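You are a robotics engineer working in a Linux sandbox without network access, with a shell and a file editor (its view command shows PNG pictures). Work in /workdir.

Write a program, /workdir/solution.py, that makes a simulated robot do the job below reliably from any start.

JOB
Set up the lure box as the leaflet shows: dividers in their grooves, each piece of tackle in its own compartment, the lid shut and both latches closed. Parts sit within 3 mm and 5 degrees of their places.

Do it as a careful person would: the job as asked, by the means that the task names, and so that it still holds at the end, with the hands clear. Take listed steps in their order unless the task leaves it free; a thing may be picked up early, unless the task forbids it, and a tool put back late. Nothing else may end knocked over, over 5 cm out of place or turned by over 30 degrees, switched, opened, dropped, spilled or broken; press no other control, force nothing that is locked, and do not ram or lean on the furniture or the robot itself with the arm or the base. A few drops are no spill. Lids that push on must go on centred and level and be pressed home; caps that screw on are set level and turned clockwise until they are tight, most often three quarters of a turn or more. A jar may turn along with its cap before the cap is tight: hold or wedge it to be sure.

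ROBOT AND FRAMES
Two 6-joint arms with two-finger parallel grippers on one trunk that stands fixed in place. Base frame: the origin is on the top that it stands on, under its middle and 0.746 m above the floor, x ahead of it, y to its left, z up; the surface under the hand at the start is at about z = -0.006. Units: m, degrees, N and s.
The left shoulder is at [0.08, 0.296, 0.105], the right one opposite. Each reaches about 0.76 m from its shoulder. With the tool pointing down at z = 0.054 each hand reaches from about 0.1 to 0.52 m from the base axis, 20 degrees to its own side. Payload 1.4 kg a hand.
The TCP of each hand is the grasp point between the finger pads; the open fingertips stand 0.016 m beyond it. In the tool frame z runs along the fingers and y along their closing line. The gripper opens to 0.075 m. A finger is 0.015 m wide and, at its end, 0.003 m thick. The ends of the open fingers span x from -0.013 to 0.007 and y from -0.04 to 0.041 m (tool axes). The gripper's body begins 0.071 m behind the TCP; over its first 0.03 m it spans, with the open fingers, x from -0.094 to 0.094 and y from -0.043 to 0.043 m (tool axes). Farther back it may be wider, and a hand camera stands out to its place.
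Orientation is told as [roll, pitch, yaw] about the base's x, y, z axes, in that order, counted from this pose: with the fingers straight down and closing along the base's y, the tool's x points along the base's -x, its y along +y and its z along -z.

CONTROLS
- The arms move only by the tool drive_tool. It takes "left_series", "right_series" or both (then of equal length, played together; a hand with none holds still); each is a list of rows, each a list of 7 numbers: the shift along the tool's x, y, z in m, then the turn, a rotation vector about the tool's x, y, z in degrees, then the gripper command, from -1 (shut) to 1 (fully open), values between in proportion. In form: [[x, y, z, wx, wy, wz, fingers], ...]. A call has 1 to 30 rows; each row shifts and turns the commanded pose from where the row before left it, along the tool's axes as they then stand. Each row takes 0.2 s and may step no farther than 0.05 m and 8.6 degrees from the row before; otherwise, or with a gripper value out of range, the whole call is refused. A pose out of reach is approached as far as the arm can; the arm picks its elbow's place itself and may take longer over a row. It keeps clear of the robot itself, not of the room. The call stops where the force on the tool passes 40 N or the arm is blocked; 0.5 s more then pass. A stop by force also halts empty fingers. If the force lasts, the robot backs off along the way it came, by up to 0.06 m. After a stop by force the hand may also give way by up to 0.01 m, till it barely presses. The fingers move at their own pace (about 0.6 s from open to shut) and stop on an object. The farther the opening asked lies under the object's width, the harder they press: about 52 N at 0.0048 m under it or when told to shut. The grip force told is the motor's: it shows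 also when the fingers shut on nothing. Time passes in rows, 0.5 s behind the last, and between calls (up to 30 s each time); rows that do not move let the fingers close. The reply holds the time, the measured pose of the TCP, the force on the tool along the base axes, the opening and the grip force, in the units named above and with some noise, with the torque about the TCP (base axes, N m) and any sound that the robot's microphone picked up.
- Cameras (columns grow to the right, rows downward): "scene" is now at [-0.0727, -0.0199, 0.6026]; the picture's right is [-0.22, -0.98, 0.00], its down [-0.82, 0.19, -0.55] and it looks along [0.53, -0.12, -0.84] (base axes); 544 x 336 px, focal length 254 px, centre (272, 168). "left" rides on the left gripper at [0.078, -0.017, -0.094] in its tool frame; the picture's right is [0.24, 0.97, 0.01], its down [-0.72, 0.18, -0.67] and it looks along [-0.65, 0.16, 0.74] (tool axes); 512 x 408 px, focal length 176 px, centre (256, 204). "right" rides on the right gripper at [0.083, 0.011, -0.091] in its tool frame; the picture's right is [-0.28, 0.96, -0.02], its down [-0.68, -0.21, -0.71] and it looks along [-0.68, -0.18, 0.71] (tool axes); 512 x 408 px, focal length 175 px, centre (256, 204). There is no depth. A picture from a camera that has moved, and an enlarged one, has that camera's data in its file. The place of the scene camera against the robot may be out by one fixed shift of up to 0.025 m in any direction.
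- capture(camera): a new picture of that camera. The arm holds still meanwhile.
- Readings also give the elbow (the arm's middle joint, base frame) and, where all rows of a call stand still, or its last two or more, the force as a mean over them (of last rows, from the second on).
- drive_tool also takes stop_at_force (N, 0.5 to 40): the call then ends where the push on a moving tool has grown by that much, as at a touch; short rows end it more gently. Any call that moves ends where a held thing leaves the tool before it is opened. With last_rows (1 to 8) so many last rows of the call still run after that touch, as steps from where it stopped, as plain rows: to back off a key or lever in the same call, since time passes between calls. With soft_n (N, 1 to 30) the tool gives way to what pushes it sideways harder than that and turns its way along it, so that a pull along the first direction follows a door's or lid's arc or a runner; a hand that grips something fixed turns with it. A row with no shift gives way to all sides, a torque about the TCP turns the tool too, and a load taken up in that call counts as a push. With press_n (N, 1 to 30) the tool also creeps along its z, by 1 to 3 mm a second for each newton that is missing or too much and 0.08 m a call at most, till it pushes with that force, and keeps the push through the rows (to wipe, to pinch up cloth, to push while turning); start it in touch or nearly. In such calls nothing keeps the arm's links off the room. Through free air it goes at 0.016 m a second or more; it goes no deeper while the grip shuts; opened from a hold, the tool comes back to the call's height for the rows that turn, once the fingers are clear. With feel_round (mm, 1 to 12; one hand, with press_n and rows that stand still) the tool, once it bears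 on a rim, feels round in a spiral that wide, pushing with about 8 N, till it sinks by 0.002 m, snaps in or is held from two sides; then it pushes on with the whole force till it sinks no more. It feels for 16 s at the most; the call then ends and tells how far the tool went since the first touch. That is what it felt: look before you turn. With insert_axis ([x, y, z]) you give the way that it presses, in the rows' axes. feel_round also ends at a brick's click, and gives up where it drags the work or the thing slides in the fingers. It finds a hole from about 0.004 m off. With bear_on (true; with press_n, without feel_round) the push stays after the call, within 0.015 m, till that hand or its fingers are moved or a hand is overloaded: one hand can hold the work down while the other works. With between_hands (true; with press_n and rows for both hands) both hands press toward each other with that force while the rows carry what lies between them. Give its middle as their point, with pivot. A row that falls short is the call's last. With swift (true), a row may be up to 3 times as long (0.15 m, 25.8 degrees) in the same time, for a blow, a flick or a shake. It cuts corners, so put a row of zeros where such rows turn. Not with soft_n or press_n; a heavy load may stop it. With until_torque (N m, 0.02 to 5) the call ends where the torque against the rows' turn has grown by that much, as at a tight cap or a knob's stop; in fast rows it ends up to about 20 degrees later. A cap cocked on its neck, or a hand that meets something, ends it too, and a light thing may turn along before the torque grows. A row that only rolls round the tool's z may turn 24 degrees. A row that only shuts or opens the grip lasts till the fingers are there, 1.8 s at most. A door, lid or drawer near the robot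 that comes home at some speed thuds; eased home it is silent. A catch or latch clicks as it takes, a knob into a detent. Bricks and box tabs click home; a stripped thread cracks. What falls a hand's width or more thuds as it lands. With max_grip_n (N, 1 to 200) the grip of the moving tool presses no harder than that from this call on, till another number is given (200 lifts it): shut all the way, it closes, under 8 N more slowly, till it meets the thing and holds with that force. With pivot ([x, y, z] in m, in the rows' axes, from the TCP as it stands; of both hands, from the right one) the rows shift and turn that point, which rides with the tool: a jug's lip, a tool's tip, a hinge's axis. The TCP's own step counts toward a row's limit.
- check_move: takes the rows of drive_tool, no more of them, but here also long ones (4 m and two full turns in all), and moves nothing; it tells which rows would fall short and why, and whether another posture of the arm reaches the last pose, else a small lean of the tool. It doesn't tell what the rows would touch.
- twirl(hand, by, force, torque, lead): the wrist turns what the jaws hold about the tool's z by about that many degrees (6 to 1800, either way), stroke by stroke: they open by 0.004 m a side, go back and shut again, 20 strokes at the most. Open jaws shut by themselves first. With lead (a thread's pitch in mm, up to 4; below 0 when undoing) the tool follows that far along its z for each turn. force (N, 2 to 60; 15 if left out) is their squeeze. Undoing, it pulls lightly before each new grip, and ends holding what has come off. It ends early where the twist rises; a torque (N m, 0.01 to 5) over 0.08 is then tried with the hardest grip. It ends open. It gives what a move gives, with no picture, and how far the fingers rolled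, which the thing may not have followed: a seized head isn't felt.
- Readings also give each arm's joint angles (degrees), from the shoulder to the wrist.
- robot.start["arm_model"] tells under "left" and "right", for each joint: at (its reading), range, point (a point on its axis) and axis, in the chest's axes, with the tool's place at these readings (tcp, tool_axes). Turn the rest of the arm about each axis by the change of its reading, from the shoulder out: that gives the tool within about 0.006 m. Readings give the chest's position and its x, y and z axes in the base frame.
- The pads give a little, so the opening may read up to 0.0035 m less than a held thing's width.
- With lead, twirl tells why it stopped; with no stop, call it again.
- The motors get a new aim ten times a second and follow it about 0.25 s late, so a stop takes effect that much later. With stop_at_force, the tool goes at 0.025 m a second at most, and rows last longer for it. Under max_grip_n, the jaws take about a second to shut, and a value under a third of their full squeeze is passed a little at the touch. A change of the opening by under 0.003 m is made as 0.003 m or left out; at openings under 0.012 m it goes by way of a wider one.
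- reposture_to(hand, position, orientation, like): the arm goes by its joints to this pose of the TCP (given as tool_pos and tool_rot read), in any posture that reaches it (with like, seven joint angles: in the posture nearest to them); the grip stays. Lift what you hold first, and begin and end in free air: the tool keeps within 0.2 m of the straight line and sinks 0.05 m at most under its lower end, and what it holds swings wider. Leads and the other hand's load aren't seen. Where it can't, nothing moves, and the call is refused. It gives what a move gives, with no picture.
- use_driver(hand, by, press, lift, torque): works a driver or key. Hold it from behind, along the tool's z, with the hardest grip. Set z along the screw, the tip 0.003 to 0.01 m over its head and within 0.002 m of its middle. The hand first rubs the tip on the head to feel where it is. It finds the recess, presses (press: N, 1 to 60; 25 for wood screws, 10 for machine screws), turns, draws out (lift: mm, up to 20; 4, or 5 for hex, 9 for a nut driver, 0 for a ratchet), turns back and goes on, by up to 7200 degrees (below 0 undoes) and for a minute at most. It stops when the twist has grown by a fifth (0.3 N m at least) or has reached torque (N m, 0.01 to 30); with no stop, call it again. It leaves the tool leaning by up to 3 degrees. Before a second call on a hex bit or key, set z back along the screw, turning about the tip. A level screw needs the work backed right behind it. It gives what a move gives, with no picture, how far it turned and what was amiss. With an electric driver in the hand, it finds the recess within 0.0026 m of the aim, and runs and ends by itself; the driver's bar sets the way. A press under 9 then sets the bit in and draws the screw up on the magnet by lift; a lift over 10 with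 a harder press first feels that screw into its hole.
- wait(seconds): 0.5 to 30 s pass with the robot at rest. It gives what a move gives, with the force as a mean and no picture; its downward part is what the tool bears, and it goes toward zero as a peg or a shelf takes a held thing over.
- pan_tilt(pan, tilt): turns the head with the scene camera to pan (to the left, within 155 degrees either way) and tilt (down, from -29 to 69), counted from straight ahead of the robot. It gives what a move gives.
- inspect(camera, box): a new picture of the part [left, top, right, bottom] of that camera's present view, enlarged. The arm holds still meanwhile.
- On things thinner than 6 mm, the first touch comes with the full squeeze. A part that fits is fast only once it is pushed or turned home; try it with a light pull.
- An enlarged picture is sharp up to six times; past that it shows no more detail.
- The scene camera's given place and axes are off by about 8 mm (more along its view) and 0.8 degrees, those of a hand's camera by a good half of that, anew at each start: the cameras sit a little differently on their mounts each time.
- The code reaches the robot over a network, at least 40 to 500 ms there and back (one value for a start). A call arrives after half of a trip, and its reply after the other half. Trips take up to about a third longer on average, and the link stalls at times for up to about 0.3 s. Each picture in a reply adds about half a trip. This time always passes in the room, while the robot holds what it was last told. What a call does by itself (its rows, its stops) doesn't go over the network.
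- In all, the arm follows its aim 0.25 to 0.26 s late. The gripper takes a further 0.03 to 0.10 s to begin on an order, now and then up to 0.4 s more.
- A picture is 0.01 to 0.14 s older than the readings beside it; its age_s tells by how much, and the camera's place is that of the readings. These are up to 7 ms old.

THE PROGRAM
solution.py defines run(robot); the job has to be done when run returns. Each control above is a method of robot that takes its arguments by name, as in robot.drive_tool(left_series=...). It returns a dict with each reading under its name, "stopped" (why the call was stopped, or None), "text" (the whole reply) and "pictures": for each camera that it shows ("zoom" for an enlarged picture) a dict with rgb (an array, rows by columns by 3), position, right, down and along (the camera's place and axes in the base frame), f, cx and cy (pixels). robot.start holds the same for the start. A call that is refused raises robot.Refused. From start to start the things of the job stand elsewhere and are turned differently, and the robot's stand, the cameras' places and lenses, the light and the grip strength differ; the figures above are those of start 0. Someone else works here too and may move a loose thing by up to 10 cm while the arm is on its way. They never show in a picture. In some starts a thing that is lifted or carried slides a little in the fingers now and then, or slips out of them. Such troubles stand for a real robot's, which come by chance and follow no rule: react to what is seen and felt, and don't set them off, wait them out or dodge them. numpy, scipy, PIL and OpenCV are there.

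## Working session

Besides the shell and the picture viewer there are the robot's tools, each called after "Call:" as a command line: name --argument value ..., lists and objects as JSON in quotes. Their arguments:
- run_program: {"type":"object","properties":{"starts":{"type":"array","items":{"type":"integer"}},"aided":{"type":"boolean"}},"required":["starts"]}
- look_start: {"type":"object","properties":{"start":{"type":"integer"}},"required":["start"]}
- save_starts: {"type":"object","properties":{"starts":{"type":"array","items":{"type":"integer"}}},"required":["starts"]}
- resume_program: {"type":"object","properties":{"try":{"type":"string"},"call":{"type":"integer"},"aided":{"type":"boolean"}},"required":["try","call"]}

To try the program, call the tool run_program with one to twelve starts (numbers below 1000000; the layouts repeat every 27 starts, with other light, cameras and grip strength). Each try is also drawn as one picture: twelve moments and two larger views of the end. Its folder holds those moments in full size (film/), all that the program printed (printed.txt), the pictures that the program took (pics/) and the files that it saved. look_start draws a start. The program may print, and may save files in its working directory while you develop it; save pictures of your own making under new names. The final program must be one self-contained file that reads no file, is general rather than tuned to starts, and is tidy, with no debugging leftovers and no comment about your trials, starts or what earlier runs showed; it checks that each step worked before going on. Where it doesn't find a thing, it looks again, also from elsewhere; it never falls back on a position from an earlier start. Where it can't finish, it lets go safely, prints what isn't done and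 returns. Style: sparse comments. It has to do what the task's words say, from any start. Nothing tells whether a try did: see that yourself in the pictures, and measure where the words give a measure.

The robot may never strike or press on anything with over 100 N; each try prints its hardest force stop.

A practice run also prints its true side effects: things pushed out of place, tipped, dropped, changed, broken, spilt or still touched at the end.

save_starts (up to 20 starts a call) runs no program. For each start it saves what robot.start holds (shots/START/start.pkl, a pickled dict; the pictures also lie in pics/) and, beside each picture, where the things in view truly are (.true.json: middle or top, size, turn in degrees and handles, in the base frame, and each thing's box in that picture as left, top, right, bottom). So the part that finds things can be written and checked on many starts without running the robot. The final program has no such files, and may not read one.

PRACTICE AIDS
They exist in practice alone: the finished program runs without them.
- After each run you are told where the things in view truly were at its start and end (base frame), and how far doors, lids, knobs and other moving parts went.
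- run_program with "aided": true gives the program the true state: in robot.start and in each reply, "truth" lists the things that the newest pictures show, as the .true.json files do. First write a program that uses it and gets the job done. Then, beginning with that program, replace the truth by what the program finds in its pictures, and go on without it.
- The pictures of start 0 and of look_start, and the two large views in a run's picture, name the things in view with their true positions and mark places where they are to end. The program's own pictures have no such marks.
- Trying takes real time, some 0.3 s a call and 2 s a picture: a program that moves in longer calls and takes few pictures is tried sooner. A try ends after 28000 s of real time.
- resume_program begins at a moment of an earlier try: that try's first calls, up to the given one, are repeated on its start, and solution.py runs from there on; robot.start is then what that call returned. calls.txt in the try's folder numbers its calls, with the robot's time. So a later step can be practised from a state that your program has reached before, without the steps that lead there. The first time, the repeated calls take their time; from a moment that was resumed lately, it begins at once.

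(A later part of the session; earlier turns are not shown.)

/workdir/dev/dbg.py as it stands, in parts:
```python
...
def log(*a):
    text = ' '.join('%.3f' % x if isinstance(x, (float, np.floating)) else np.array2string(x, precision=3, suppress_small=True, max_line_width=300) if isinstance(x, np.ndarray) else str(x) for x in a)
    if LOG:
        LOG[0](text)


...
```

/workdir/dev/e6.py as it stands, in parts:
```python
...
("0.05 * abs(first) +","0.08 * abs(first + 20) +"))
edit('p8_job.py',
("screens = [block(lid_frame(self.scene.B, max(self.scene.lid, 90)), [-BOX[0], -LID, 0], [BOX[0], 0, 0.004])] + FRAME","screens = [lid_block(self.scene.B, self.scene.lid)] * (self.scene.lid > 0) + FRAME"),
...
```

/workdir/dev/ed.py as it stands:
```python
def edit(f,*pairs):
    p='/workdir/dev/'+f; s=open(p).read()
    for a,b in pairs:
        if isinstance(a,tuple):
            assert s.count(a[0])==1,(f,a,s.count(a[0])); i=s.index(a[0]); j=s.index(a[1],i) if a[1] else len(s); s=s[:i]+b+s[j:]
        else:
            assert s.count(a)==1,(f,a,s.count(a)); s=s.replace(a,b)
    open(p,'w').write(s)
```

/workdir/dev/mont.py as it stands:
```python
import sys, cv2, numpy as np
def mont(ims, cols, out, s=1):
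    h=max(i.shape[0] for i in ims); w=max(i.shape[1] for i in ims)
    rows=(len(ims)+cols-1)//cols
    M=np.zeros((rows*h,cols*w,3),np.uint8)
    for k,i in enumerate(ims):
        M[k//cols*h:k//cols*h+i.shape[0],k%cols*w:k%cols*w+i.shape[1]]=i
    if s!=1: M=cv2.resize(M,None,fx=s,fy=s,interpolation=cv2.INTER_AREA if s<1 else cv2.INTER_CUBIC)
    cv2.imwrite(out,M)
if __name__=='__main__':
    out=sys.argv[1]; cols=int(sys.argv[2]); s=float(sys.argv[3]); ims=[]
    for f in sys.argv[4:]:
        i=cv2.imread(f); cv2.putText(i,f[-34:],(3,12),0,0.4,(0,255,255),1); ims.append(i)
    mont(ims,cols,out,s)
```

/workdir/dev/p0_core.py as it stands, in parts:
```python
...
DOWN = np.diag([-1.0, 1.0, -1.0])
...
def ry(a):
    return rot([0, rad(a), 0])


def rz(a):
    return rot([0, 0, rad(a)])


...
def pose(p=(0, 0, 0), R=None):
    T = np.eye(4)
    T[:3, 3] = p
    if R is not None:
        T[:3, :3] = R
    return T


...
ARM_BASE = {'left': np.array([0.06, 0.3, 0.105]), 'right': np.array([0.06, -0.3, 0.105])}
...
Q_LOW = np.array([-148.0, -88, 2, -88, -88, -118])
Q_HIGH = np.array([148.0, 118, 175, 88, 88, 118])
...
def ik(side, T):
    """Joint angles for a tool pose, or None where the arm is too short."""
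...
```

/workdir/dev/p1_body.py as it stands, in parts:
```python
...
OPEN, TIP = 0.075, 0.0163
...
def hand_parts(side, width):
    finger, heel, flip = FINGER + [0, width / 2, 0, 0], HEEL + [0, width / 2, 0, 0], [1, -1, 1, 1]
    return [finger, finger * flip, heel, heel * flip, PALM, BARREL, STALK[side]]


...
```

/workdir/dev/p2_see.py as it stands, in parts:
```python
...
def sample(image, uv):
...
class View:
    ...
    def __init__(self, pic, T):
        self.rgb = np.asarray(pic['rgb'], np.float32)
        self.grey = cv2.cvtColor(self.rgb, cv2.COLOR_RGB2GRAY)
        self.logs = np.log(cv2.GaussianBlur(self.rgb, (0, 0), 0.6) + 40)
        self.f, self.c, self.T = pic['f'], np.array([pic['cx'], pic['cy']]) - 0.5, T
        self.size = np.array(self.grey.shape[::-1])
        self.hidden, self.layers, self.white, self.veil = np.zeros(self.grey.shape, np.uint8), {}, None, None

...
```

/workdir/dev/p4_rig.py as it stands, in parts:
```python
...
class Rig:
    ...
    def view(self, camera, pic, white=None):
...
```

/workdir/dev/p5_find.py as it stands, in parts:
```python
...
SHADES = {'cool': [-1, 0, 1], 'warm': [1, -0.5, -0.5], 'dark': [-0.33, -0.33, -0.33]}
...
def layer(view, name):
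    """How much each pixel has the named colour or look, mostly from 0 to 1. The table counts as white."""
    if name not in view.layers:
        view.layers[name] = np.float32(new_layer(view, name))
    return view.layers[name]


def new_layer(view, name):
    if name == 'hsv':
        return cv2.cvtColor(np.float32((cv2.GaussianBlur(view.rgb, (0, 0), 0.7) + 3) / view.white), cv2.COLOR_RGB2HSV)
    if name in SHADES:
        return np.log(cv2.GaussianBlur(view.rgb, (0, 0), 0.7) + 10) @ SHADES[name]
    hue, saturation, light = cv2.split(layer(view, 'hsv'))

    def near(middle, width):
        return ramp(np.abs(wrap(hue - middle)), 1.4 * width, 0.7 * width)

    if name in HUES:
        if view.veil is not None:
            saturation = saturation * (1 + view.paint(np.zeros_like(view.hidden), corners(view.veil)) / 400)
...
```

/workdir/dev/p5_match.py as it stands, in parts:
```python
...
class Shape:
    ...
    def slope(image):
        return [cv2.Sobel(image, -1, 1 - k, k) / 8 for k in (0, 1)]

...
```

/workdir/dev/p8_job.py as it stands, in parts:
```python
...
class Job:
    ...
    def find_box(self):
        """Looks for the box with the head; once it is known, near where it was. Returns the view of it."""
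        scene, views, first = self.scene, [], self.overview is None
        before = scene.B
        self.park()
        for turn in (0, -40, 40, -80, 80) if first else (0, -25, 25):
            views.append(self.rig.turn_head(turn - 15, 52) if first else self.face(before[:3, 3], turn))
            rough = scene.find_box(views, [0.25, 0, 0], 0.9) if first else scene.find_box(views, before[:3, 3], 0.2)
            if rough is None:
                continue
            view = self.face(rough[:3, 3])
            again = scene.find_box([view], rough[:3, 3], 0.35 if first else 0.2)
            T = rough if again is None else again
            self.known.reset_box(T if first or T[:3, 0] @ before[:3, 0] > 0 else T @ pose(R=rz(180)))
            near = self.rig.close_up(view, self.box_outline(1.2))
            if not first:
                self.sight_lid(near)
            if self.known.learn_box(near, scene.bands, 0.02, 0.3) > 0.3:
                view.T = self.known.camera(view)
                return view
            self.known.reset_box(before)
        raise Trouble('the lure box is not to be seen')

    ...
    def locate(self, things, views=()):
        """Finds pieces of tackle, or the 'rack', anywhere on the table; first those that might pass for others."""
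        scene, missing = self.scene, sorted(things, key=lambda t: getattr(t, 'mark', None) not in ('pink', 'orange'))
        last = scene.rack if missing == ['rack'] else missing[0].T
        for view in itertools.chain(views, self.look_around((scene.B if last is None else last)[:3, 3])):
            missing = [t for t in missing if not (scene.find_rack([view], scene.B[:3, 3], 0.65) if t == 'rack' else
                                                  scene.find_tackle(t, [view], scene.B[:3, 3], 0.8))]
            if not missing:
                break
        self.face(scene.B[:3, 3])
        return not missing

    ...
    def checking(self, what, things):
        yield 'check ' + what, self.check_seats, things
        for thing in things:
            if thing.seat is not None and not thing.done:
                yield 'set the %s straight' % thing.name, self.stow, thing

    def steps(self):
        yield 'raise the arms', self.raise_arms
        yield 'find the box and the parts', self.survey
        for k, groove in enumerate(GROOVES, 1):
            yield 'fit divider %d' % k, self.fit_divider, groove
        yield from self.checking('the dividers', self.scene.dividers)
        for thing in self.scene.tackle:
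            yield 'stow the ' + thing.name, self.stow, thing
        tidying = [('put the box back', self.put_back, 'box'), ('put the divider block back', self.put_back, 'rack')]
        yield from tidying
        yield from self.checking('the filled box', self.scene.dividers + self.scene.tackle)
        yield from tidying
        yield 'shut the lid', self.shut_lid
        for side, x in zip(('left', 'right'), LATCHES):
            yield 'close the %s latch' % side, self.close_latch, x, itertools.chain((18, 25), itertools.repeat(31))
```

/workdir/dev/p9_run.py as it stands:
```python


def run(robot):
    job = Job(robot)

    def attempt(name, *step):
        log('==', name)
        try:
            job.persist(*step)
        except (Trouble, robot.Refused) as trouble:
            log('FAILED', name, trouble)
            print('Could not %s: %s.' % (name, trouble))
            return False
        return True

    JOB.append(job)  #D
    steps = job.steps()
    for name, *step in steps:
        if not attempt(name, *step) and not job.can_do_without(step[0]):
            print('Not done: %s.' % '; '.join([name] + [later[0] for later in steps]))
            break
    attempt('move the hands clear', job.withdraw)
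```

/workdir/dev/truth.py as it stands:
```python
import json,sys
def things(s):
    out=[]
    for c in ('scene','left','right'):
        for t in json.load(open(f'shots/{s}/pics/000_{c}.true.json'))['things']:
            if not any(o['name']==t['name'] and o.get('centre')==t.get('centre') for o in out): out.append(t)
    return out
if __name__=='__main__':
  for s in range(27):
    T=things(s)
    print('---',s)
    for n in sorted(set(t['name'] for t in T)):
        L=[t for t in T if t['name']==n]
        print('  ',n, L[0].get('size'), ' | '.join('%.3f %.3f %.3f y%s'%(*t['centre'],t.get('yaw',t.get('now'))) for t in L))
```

```bash
cd /workdir && cat dev/p7_plan.py; grep "found" runs/058_start460/out.txt | awk '$NF>0.3' | head -14 | cut -c1-120; awk '$1>=330 && $1<=345' runs/058_start460/out.txt | grep -v "found\|rolled" | cut -c1-200
```

```text
# ---------------------------------------------------------------- choosing grasps

PAD = np.array([-0.001, 0.0, TIP - 0.005])
TILTS = (0, -8, -15, -22, -30, -36, -42, -43.5, -45, -48, -51, 10, 20, 30, 40)
Hold = namedtuple('Hold', 'merit arm tilt lean shift yaw out')


def leeway(way):
    """The degrees by which these joint settings stay off the joints' limits and off the stretched elbow."""
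    return np.minimum(np.array(way) - Q_LOW - [0, 0, 19, 0, 0, 0], Q_HIGH - way).min()


def grasp(thing, T, hold):
    """The tool's pose for a hold on the thing at T. The flattest holds, for the farthest reach, stay short of its middle."""
    R = rz(hold.yaw) @ rx(hold.lean) @ DOWN @ ry(hold.tilt)
    low = ((FINGER[:, :3] - PAD) @ (R[2] * [1, 0, 1]) - FINGER[:, 3]).min() - abs(R[2, 1]) * (thing.width + thing.slack) / 2
    short = ramp(hold.tilt, -42, -45) * (0.003 + 0.2 * thing.width) * unit(R[:, 2] * [1, 1, 0])
    return T @ pose([hold.shift, 0, max(thing.grip, 0.0025 - low)] - R @ PAD - short, R)


def offset_in(tool, G):
    """How far a thing sits off its hold when the fingers close at tool instead of G; they centre it on their line."""
    miss = inv(tool) @ G
    return pose(miss[:3, 3] * [1, 0, 1], rot(rotvec(miss[:3, :3]) * [0, 1, 0]))


def rated(thing, T, hold, space, boxed):
    """The hold with its merit (about the clearance in mm) and its way out, or None where it is impossible."""
    G, best = grasp(thing, T, hold), None
    q = hold.arm.solve(G, 2)
    room, own = (-1, -1) if q is None else space.gaps(q)
    if T[2, 2] < 0.96:
        room = min(room, 3 * ((moved(G, space.hand) @ [0, 0, 1, -1]).min() - apply(T, thing.grip * UP)[2] + thing.grip - 0.002))
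    if min(room, own) < -0.001:
        return None
    ways = [0.035 * UP] if isinstance(thing, Divider) and not boxed else [0.05 * UP, 0.045 * unit(UP - 2 * G[:3, 2]) + 0.007 * UP][:2 - boxed]
    for out in ways:
        above = hold.arm.solve(shifted(G, out), 2)
        if above is not None:
            least, own_least = np.minimum((room, own), space.gaps(above))
            limit = min(leeway([q, above]), 10)
            awkward = 0.03 * abs(hold.tilt) + 0.15 * abs(hold.lean) + 300 * abs(hold.shift) + 2 * ramp(hold.tilt, -42, -45)
            merit = (1000 * min(3 * least + 0.004 if boxed else least, 0.012, own_least / 2, 0.0015 * limit) +
                     0.2 * limit - awkward - ramp(q[2], 48, 28))
            if min(least, own_least) > -0.001 and (best is None or merit > best.merit + 0.5):
                best = hold._replace(merit=merit, out=out)
    return best


def grip_space(scene, thing, arm, boxed):
    """The free space for a hand at the thing. Nothing else may come between the fingers with a piece of tackle."""
    width = min(OPEN, thing.width + (thing.play - 0.001 if boxed else thing.slack))
    span = beads(*([PAD[0], side * (width / 2 - 0.003), PAD[2], 0.003] for side in (-1, 1)), 11) if thing in scene.tackle else None
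    return scene.space(arm, width, span, [thing], dip=0.02, planning=True)


def much_alike(a, b):
    return a.arm is b.arm and abs(a.tilt - b.tilt) < 10 and abs(wrap(a.yaw - b.yaw)) < 20


def holds(scene, thing, T, boxed, styles=None):
    """All holds on the thing at T, best first; those that have failed count less. A style is (arm, tilt, lean, shift)."""
    styles = styles or list(itertools.product(scene.rig.able, TILTS, thing.leans, thing.shifts[:1 if boxed else None]))
    spaces = {arm: grip_space(scene, thing, arm, boxed) for arm in {style[0] for style in styles}}
    found = [rated(thing, T, Hold(0, *style, yaw, None), spaces[style[0]], boxed) for style in styles for yaw in thing.yaws]
    found = [hold._replace(merit=hold.merit - 1.5 * sum(much_alike(hold, other) for other in thing.failed)) for hold in found if hold]
    return sorted(found, key=lambda hold: -hold.merit)


def styles_of(found, count):
    """The best few styles of each arm among these holds."""
    styles = list(dict.fromkeys(hold[1:5] for hold in found))
    return [s for k, s in enumerate(styles) if sum(better[0] is s[0] for better in styles[:k]) < count]


def top(found):
    return found[0][0] if found else -np.inf


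def pairs(thing, firsts, lasts):
    """(merit, first, last) for the holds at two places that are one and the same in the hand, best first."""
    def kind(hold):
        return hold[1:5 if thing.alike else 6]

    best = {kind(hold): hold for hold in reversed(lasts)}
    found = [(a, best[kind(a)]) for a in firsts if kind(a) in best]
    return sorted([(min(a.merit, b.merit) + 0.1 * (a.merit + b.merit) - 3 * (not a.arm.calibrated), a, b) for a, b in found],
                  key=lambda leg: -leg[0])


def stopover(scene, thing, firsts, lasts, spots):
    """A place on the table where the thing can be taken anew: (merit, the legs that lead there, its pose)."""
    styles, (P, room), best = [styles_of(firsts, 4), styles_of(lasts, 3)], spots, (-np.inf, [], None)
    if not (firsts and lasts):
        return best
    start = firsts[0].arm.T if scene.where(thing) is None else scene.where(thing)
    cost = 0.08 * (norm(P - start[:3, 3], axis=1) + norm(P - scene.B[:3, 3], axis=1)) - np.minimum(room, 0.11)
    for hold in (max(found, key=lambda hold: hold.merit + 3 * hold.arm.calibrated) for found in (firsts, lasts)):
        cost += 4 * (norm(P[:, :2] - ARM_BASE[hold.arm.side][:2], axis=1) - 0.33 + 0.003 * hold.tilt) ** 2
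    for k in range(min(len(P), 70)):
        p = P[np.argmin(cost)]
        cost += 0.1 * np.exp(-(norm(P - p, axis=1) / 0.025) ** 2)
        for yaw in [0] if thing.alike else range(0, 360, 30):
            S = pose(p, rz(yaw))
            there = pairs(thing, firsts, holds(scene, thing, S, False, styles[0]))
            onward = there and pairs(thing, holds(scene, thing, S, False, styles[1]), lasts)
            if onward:
                merits = top(there), top(onward)
                best = max(best, (0.9 * min(merits) + 0.1 * max(merits), there, S), key=lambda found: found[0])
        if best[0] > min(top(firsts), top(lasts)) - 0.2 * k:
            break
    return best


# ---------------------------------------------------------------- sliding the box or the rack

Slide = namedtuple('Slide', 'merit goal handle hold in_the_way')


def poses_around(T, reach, step, turns):
    """Poses near T, each with the length of the way there."""
    steps = np.arange(-reach, reach + 1e-6, step)
    return [(np.hypot(x, y) + 0.002 * abs(a), nudged(T, [x, y, 0, 0, 0, rad(a)])) for x in steps for y in steps for a in turns]


def best_slide(scene, body, goals, worth, view, movable):
    """The best slide of a body to one of the goals (cost, pose); worth(scene) rates the outcome, up to 10.

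    Only the movable tackle may be in its way.
    """
    start, outline = scene.pose_of(body), OUTLINES[body]
    loose = [t for t in scene.dividers + scene.tackle if t.T is not None]
    solids = Solids([t.solid(t.T) for t in loose] + scene.supposing(body, pose(9 * UP)).blocks(loose) + FRAME)
    view, options = scene.mask(view, [(T, half + 0.01, r) for T, half, r in scene.blocks()]), []
    needed = np.minimum(solids.distances(apply(start, outline[:, :3])).min(1) - 0.002, 0.016)
    for cost, goal in goals:
        swept = np.vstack([apply(T, outline[:, :3]) for T in between(start, goal, 7)[1:]])
        hit = solids.distances(swept).min(1) < needed
        in_the_way = list(itertools.compress(loose, hit))
        if not hit[len(loose):].any() and all(t in movable for t in in_the_way):
            strange = (gather([view], 'pale', swept[swept[:, 2] < scene.z + 0.03], 1.0) < 0.3).mean()
            options.append((cost + 0.15 * len(in_the_way) + 2 * strange, goal, in_the_way))
    best = Slide(-12, None, None, None, None)
    for cost, goal, in_the_way in sorted(options, key=lambda option: option[0]):
        if 10 - 30 * cost <= best.merit:
            break
        merit = min(worth(scene.supposing(body, goal)), 10) - 30 * cost
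        for k, handle in enumerate(HANDLES[body]):
            if merit - 0.1 * k <= best.merit:
                break
            found = None
            for there in (scene.supposing(body, T) for T in between(start, goal, 3)):
                here = holds(there, handle, there.where(handle), body == 'box', found and styles_of(found, 20))
                found = here if found is None else [first._replace(merit=m) for m, first, _ in pairs(handle, found, here)]
                if not found:
                    break
            if merit - 0.1 * k + min(top(found) - 7, 0) > best.merit:
                best = Slide(merit - 0.1 * k + min(top(found) - 7, 0), goal, handle, found[0], in_the_way)
    return best if best.hold else None


# ---------------------------------------------------------------- strokes for the lid and the latches

CAGE, CAGE_DEPTH, PINCH = 0.06, 0.02, 0.045
Stroke = namedtuple('Stroke', 'merit arm style')


def fingertips(B, point, lean, yaw, tilt):
    """The tool's pose with the fingertips' middle at a point of the box."""
    R = rx(lean) @ ry(tilt) @ rz(yaw) @ DOWN
    return B @ pose(point - TIP * R[:, 2], R)


def lid_stroke(B, x, first_lean, last_lean, yaw, tilt, end=0):
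    """Comes down over the lid's edge with open fingers, and takes it along to the angle end."""
    poses = []
    for angle in np.arange(LID_OPEN + 4, end, -5):
        lean = np.interp(angle, [20, LID_OPEN], [last_lean, first_lean])
        aside = (CAGE / 2 - 0.002) * np.clip((90 - angle) / 20, -1, 1)
        tips = apply(lid_frame(pose(), angle), [x, -LID, 0.002]) + rx(lean) @ [0, aside, -CAGE_DEPTH]
        poses.append(fingertips(B, tips + max(0, BOX[2] + 0.004 + np.sin(rad(lean)) * CAGE / 2 - tips[2]) * UP, lean, yaw, tilt))
    away = [shifted(poses[-1], B[:3, :3] @ d) for d in ([0, -0.022, 0.002], [0, -0.025, 0.025])]
    return [shifted(poses[0], 0.04 * B[:3, :3] @ rx(first_lean) @ UP)] + poses + away * (end == 0)


def lid_styles():
    lid, hand = Solids([lid_block(pose(), 90), tab_block(pose(), 90)]), np.vstack([PALM, HEEL, *STALK.values()]) * [1, 0, 1, 1]
    for x, yaw, tilt in itertools.product((-0.118, 0.118, -0.082, 0.082, -0.046, 0.046), (0, 180), range(-60, 61, 10)):
        if lid.clearance(moved(fingertips(pose(), apply(lid_frame(pose(), 90), [x, CAGE_DEPTH - LID, 0]), 0, yaw, tilt), hand)) > 0.006:
            for first, last in itertools.product((-20, -35, -5, 10), (35, 20, 5, -10)):
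                yield 0.08 * abs(tilt) + 0.08 * abs(first + 20) + 0.25 * (35 - last), (x, first, last, yaw, tilt)


def latch_stroke(B, x, lean, yaw, tilt):
    """Swings a latch up against the lid with the back of the shut fingers."""
    poses, thickness = [], 0.002 + 0.004 * abs(np.sin(rad(yaw)))
    for angle in np.linspace(LATCH_OPEN, 7, 10):
        lip = apply(latch_frame(pose(), x, angle), [0, -0.009, 0.0295])
        poses.append(fingertips(B, lip - rx(lean) @ [0, thickness, np.interp(angle, [7, 50], [0.01, 0.015])], lean, yaw, tilt))
    out = -B[:3, 1]
    return ([shifted(poses[0], 0.014 * out + 0.04 * B[:3, :3] @ rx(lean) @ UP), shifted(poses[0], 0.011 * out)] + poses +
            [shifted(poses[-1], 0.008 * out), shifted(poses[-1], 0.01 * out + 0.035 * UP)])


def pinch_stroke(B, x, lean, yaw, tilt):
    """Sets one finger on the lid and the other before the latch."""
    T = fingertips(B, np.array([x, -0.063, LID_TOP]) - rx(lean) @ [0, PINCH / 2, 0], lean, yaw, tilt)
    return [shifted(T, 0.035 * B[:3, :3] @ rx(lean) @ UP), T]


def bearing(B, T):
    """The fingertip that is on the lid in a pinch."""
    return np.array([0, np.sign(T[:3, 1] @ B[:3, 1]) * PINCH / 2, TIP])


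def latch_styles(x, leans=(25, 15, 5, -5), yaws=range(0, -181, -30)):
    for lean, yaw, tilt in itertools.product(leans, yaws, range(-40, 41, 10)):
        yield 0.15 * abs(tilt) + 0.4 * abs(lean - leans[0]) + 2 * abs(np.sin(rad(yaw))), (x, lean, yaw, tilt)


def pinch_styles(x):
    return latch_styles(x, (21, 16, 11, 6, 2), (0, 180))


def strokes(scene, stroke, styles, width, skip):
    """The ways to make a stroke, best first. A style is (cost, the stroke's arguments)."""
    found, styles = [], sorted(styles)
    for arm in scene.rig.able:
        space = scene.space(arm, width, skip=skip, dip=0.02, planning=True)
        for cost, style in styles:
            merit = 22 - cost - 6 * (not arm.calibrated)
            if len(found) > 5 and merit < found[5].merit:
                break
            poses = stroke(scene.B, *style)
            poses = poses[:-1:1 + len(poses) // 10] + poses[-1:]
            way = list(itertools.takewhile(lambda q: q is not None, (arm.solve(T, 3) for T in poses)))
            if len(way) == len(poses):
                room, own = np.min([space.gaps(q) for q in way], axis=0)
                if stroke is pinch_stroke:
                    own = min(own, 2 * guard_gap(arm.side, way[-1] - arm.errors + arm.give(way[-1], bearing(scene.B, poses[-1]), -31 * UP)))
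                if min(room, own) > 0:
                    merit += 1000 * min(room, own / 2, 0.002 * leeway(way), 0.02) + 0.1 * min(leeway(way), 20) - 22
                    found = sorted(found + [Stroke(merit, arm, style)], key=lambda s: -s.merit)
    return found


def latch_room(scene):
    """How well the arms get at the latches."""
    return min(top(strokes(scene, stroke, styles(x), width, ['lid', x]))
               for x in LATCHES for stroke, styles, width in ((latch_stroke, latch_styles, 0), (pinch_stroke, pinch_styles, PINCH)))
47 59 found orange crankbait [ 0.484 -0.387 -0.003] 177.828 1.000 0.310
47 59 found split shot tub [ 0.316 -0.267 -0.003] 0.000 1.000 0.737
47 59 found blue crankbait [ 0.519 -0.449 -0.003] -168.634 0.977 0.301
47 59 found white crankbait [ 0.583 -0.313 -0.003] -82.888 1.130 0.411
55 81 found swivel tub [ 0.281 -1.023 -0.003] 0.000 0.929 0.593
73 102 found leader spool [ 0.487 -0.927 -0.003] 0.000 0.980 0.726
73 102 found yellow bobber [ 0.347 -0.801 -0.003] 0.000 0.582 0.692
79 109 found red bobber [ 0.439 -0.942 -0.003] 0.000 0.861 0.776
138 251 found red bobber [ 0.45  -0.947 -0.003] 0.000 0.456 0.656
138 251 found yellow bobber [ 0.347 -0.798 -0.003] 0.000 0.360 0.438
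138 251 found swivel tub [ 0.276 -1.002 -0.003] 0.000 0.505 0.515
186 325 found swivel tub [ 0.276 -1.007 -0.004] 0.000 0.769 0.388
195 346 found red bobber [ 0.455 -0.951 -0.004] 0.000 0.359 0.668
256 454 found swivel tub [ 0.282 -1.006 -0.004] 0.000 0.885 0.589
330 573 seat divider 0.734 [ 0.5 -0.1  1.3 -0.1  0.   0.1] 
331 573 seat divider 0.649 [ 1.   0.4  2.9 -0.4 -0.4  0.3] 
332 573 seat divider 0.631 [ 0.6  0.1  1.5 -0.4 -0.4  0.6] 
333 573 seat divider 0.695 [ 0.6 -0.   2.8 -0.5  0.2  0.1] 
334 573 seat divider 0.636 [ 0.3  0.2  1.1  0.1 -0.2  0.4] 
334 573 == stow the red bobber
334 573 plan red bobber -inf 10.914 -inf
335 580 go right [-125.    0.   65.   75.    0.    0.] 2 None
341 581 NO SLIDE box
```

View /workdir/runs/058_start460/film.png

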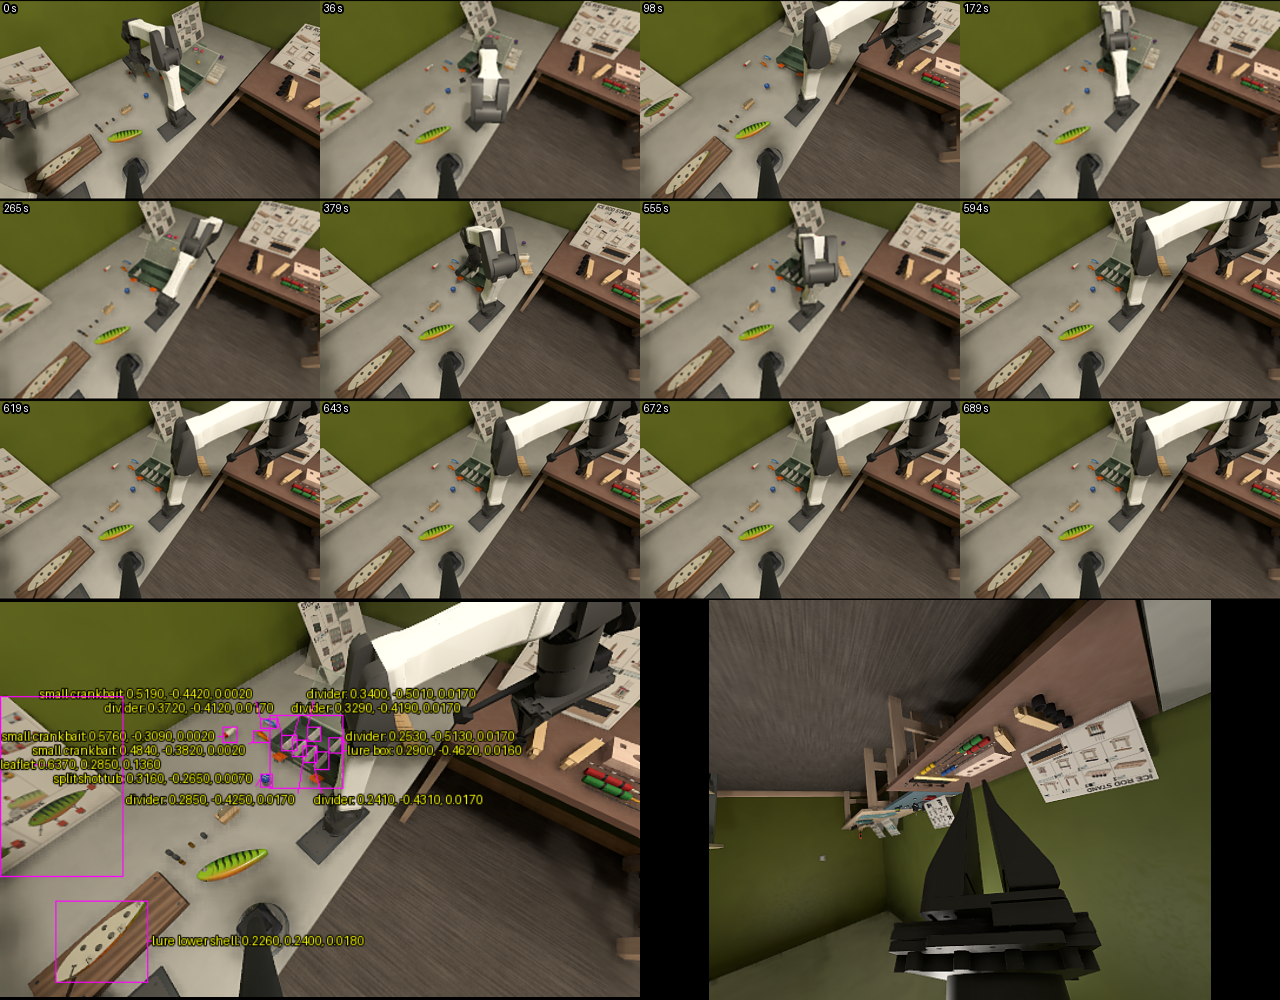

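```bash
cd /workdir && sed -n 1,80p dev/p1_body.py; cat > dev/k48.py <<'E'
from lib import *
# farthest fingertip radius for a given tip height, hand clear of the table
for width in (0.0,0.045,0.07):
  for ztip in (0.005,0.012,0.018,0.025,0.03):
    best={}
    for roll in (0,30,60,90):
      for tilt in np.arange(-40,-86,-2.):
        R=DOWN@ry(tilt)@rz(roll)
        parts=hand_parts('right',width); H=np.vstack(parts)
        tips=np.array([[0,s*width/2,TIP] for s in(1,-1)])@R.T
        z=ztip-tips[:,2].max()*1.0
        if (H[:,:3]@R[2]+z-H[:,3]).min()<0.001: continue
        for r in np.arange(0.8,0.6,-0.002):
            q=ik('right',pose(ARM_BASE['right']*[1,1,0]+[r,0,z-0.006],R))
            if q is not None and (q>Q_LOW+2).all() and (q<Q_HIGH-2).all() and q[2]>23:
                best[roll]=max(best.get(roll,(0,)),(round(r+tips[np.argmax(tips[:,2]),0],3),tilt)); break
    print(width,ztip,{k:tuple(map(float,v)) for k,v in best.items()})
E
cd dev; python3 k48.py
```

```text
# ---------------------------------------------------------------- solids: blocks, and balls (x, y, z, radius)

def beads(a, b, n):
    return np.linspace(np.array(a, float), np.array(b, float), n)


def moved(T, balls):
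    return np.c_[apply(T, balls[:, :3]), balls[:, 3]]


def block(T, lo, hi, rounding=0.0):
    """The span from lo to hi in the frame T; its upright edges may be rounded."""
    lo, hi = np.array(lo, float), np.array(hi, float)
    return T @ pose((lo + hi) / 2), (hi - lo) / 2, rounding


def drum(T, radius, bottom, top):
    return block(T, [-radius, -radius, bottom], [radius, radius, top], radius)


def around(balls):
    """A block that holds these balls."""
    middle = balls[:, :3].mean(0)
    axes = np.linalg.svd(balls[:, :3] - middle)[2].T
    local = (balls[:, :3] - middle) @ axes
    return block(pose(middle, axes), (local - balls[:, 3:]).min(0), (local + balls[:, 3:]).max(0))


def corners(b):
    return apply(b[0], b[1] * np.array([[i, j, k] for i in (-1, 1) for j in (-1, 1) for k in (-1, 1)]))


class Solids:
    def __init__(self, blocks):
        self.blocks = list(blocks)
        self.T, self.half, self.rounding = (np.array([b[k] for b in blocks]) for k in range(3))

    def distances(self, P, pick=slice(None)):
        T, half, r = self.T[pick], self.half[pick], self.rounding[pick, None]
        d = np.abs((P[None] - T[:, None, :3, 3]) @ T[:, :3, :3]) - half[:, None]
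        x, y, z = d[..., 0] + r, d[..., 1] + r, d[..., 2]
        flat = np.hypot(np.maximum(x, 0), np.maximum(y, 0)) + np.minimum(np.maximum(x, y), 0) - r
        return np.hypot(np.maximum(flat, 0), np.maximum(z, 0)) + np.minimum(np.maximum(flat, z), 0)

    def clearance(self, balls, most=0.05):
        """The least distance to any of the balls, counted up to most."""
        middle = balls[:, :3].mean(0)
        size = (norm(balls[:, :3] - middle, axis=1) + balls[:, 3]).max()
        near = self.distances(middle[None])[:, 0] < size + most
        return min(most, (self.distances(balls[:, :3], near) - balls[:, 3]).min()) if near.any() else most


# ---------------------------------------------------------------- the robot's body

OPEN, TIP = 0.075, 0.0163


def finger_balls():
    """One finger, its pad in the plane y = 0: a triangle that thickens towards the hand."""
    z, back, front, thick = np.array([[-60, -50, -40, -20, -10, 0, 16], [-94, -66, -50, -33, -27, -20, -5],
                                      [12.5, 11.7, 11, 9.4, 8.7, 8, 6], [23, 22, 18, 10.5, 6.5, 4.3, 2.4]]) / 1000
    rows = []
    for h in np.array([15, 11, 7, 3, -1, -5, -10, -15, -21, -28, -37, -48]) / 1000:
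        r = np.interp(h, z, thick) / 2
        rows.append(beads([np.interp(h, z, back) + r, r, h, r], [np.interp(h, z, front) - r, r, h, r], 3 + int(h < 5)))
    return np.vstack(rows)


FINGER = finger_balls()
HEEL = beads([-0.088, 0.012, -0.069, 0.012], [0.002, 0.012, -0.069, 0.012], 6)
PALM = np.array([[x, y, -0.086, 0.018] for x in (-0.081, -0.056, -0.032, -0.007) for y in (-0.029, 0, 0.029)])
BARREL = beads([-0.044, 0, -0.115, 0.032], [-0.044, 0, -0.19, 0.032], 4)
STALK = {side: np.vstack([beads([0, 0, -0.125, 0.012], [0.09, y, -0.107, 0.012], 5), [0.09, y, -0.105, 0.026]])
         for side, y in (('left', -0.016), ('right', 0.016))}
MAST = [drum(pose(), 0.053, -0.02, 0.04), drum(pose(), 0.042, 0, 0.095), drum(pose([0, 0, 0.08], ry(-19.5)), 0.02, 0, 0.48)]
FRAME = MAST + [block(pose(p * [1, 1, 0]), [-0.042, -0.107, -0.02], [0.039, 0.107, 0.009]) for p in ARM_BASE.values()] + [
    drum(pose(p * [1, 1, 0]), 0.04, 0, 0.13) for p in ARM_BASE.values()]


0.0 0.005 {0: (0.669, -44.0), 30: (0.69, -48.0), 60: (0.753, -64.0), 90: (0.767, -66.0)}
0.0 0.012 {0: (0.676, -46.0), 30: (0.705, -52.0), 60: (0.761, -68.0), 90: (0.773, -70.0)}
0.0 0.018 {0: (0.69, -50.0), 30: (0.718, -56.0), 60: (0.765, -70.0), 90: (0.776, -72.0)}
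0.0 0.025 {0: (0.697, -52.0), 30: (0.724, -58.0), 60: (0.774, -74.0), 90: (0.78, -76.0)}
0.0 0.03 {0: (0.705, -54.0), 30: (0.73, -60.0), 60: (0.776, -76.0), 90: (0.784, -80.0)}
0.045 0.005 {0: (0.669, -44.0)}
0.045 0.012 {0: (0.676, -46.0)}
0.045 0.018 {0: (0.69, -50.0)}
0.045 0.025 {0: (0.697, -52.0), 30: (0.718, -54.0)}
0.045 0.03 {0: (0.705, -54.0), 30: (0.724, -56.0), 60: (0.689, -42.0)}
0.07 0.005 {0: (0.669, -44.0)}
0.07 0.012 {0: (0.676, -46.0)}
0.07 0.018 {0: (0.69, -50.0)}
0.07 0.025 {0: (0.697, -52.0)}
0.07 0.03 {0: (0.705, -54.0), 30: (0.682, -44.0)}
```

```bash
cd /workdir && head -20 dev/p0_core.py; grep -n "\.grey\|\.logs\|\.rgb" dev/p[0-9]*.py | cut -c1-170
```

```text
"""Stocks the lure box as its leaflet shows, then shuts the lid and both latches."""
import copy
import itertools
import re
from collections import namedtuple

import cv2
import numpy as np
from scipy import ndimage
from scipy.spatial import ConvexHull
from scipy.spatial.transform import Rotation

rad, deg, norm = np.radians, np.degrees, np.linalg.norm
UP = np.array([0.0, 0.0, 1.0])
DOWN = np.diag([-1.0, 1.0, -1.0])


# ---------------------------------------------------------------- geometry

def rot(v):
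dev/p2_see.py:25:        self.rgb = np.asarray(pic['rgb'], np.float32)
dev/p2_see.py:26:        self.grey = cv2.cvtColor(self.rgb, cv2.COLOR_RGB2GRAY)
dev/p2_see.py:27:        self.logs = np.log(cv2.GaussianBlur(self.rgb, (0, 0), 0.6) + 40)
dev/p2_see.py:29:        self.size = np.array(self.grey.shape[::-1])
dev/p2_see.py:30:        self.hidden, self.layers, self.white, self.veil = np.zeros(self.grey.shape, np.uint8), {}, None, None
dev/p2_see.py:76:        view.rgb, view.grey, view.logs, view.hidden = (image[part].copy() for image in (self.rgb, self.grey, self.logs, self.hidden))
dev/p2_see.py:77:        view.c, view.size, view.layers = self.c - [left, top], np.array(view.grey.shape[::-1]), {}
dev/p3_lines.py:41:            rise = sample(view.logs, line + 0.7 * normal) - sample(view.logs, line - 0.7 * normal)
dev/p4_rig.py:436:            gain = (whole.rgb[at[1]:at[1] + size[1], at[0]:at[0] + size[0]].mean((0, 1)) + 1) / (np.mean(tile['rgb'], (0, 1)) + 1)
dev/p5_find.py:14:    rgb, grey = view.rgb[::3, ::3], cv2.blur(view.grey, (3, 3))[::3, ::3]
dev/p5_find.py:31:        return cv2.cvtColor(np.float32((cv2.GaussianBlur(view.rgb, (0, 0), 0.7) + 3) / view.white), cv2.COLOR_RGB2HSV)
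dev/p5_find.py:33:        return np.log(cv2.GaussianBlur(view.rgb, (0, 0), 0.7) + 10) @ SHADES[name]
dev/p5_match.py:44:        x, y = slope(view.logs)
```

```bash
cd /workdir && cat > /tmp/e.py <<'E'
import sys; sys.path.insert(0,'/workdir/dev')
from ed import edit
edit('p2_see.py',
(("        self.grey = cv2.cvtColor","        self.f, self.c"),""),
("np.array(self.grey.shape[::-1])\n        self.hidden","np.array(self.rgb.shape[1::-1])\n        self.hidden"),
("np.zeros(self.grey.shape, np.uint8)","np.zeros(self.rgb.shape[:2], np.uint8)"),
(("        view.rgb, view.grey, view.logs","        return view\n\n    def without"),"""        view.rgb, view.hidden = self.rgb[part].copy(), self.hidden[part].copy()
        view.c, view.size, view.layers = self.c - [left, top], np.array(view.hidden.shape[::-1]), {}
"""))
edit('p3_lines.py',("rise = sample(view.logs, line + 0.7 * normal) - sample(view.logs, line - 0.7 * normal)","rise = sample(layer(view, 'logs'), line + 0.7 * normal) - sample(layer(view, 'logs'), line - 0.7 * normal)"))
edit('p5_match.py',("slope(view.logs)","slope(layer(view, 'logs'))"))
edit('p5_find.py',("cv2.blur(view.grey, (3, 3))","cv2.blur(cv2.cvtColor(view.rgb, cv2.COLOR_RGB2GRAY), (3, 3))"),
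("""    if name in SHADES:
""","""    if name == 'logs':
        return np.log(cv2.GaussianBlur(view.rgb, (0, 0), 0.6) + 40)
    if name in SHADES:
"""))
edit('p8_job.py',("""            if not missing:
                break
""","""            view.layers.clear()
            if not missing:
                break
"""),
("""    def steps(self):""","""    def tidying(self):
        yield 'put the box back', self.put_back, 'box'
        yield 'put the divider block back', self.put_back, 'rack'

    def steps(self):"""),
(("        tidying = [('put","        yield 'shut the lid'"),"""        yield from self.tidying()
        yield from self.checking('the filled box', self.scene.dividers + self.scene.tackle)
        yield from self.tidying()
"""))
edit('p9_run.py',(("            print('Not done","    attempt('move the hands"),"""            print('Not done: %s.' % '; '.join([name] + [later[0] for later in steps if later[1] != job.put_back]))
            if job.homes and attempt('let go', job.withdraw):
                for chore in job.tidying():
                    attempt(*chore)
            break
"""))
E
python3 /tmp/e.py; cd dev; python3 k47.py 058_start470 110 2>&1 | tail -12; cd ..; sh dev/mk.sh r10
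```

```text
39 go right 95 101
43 go right 104 110
46 go right 113 118
48 cal  122 127
48 found leader spool 114 156
48 found orange crankbait 120 168
48 found yellow bobber 138 187
48 found swivel tub 144 193
48 found white crankbait 150 175
48 rack  181 217
48 rack  181 200
[1614  987] {}
```

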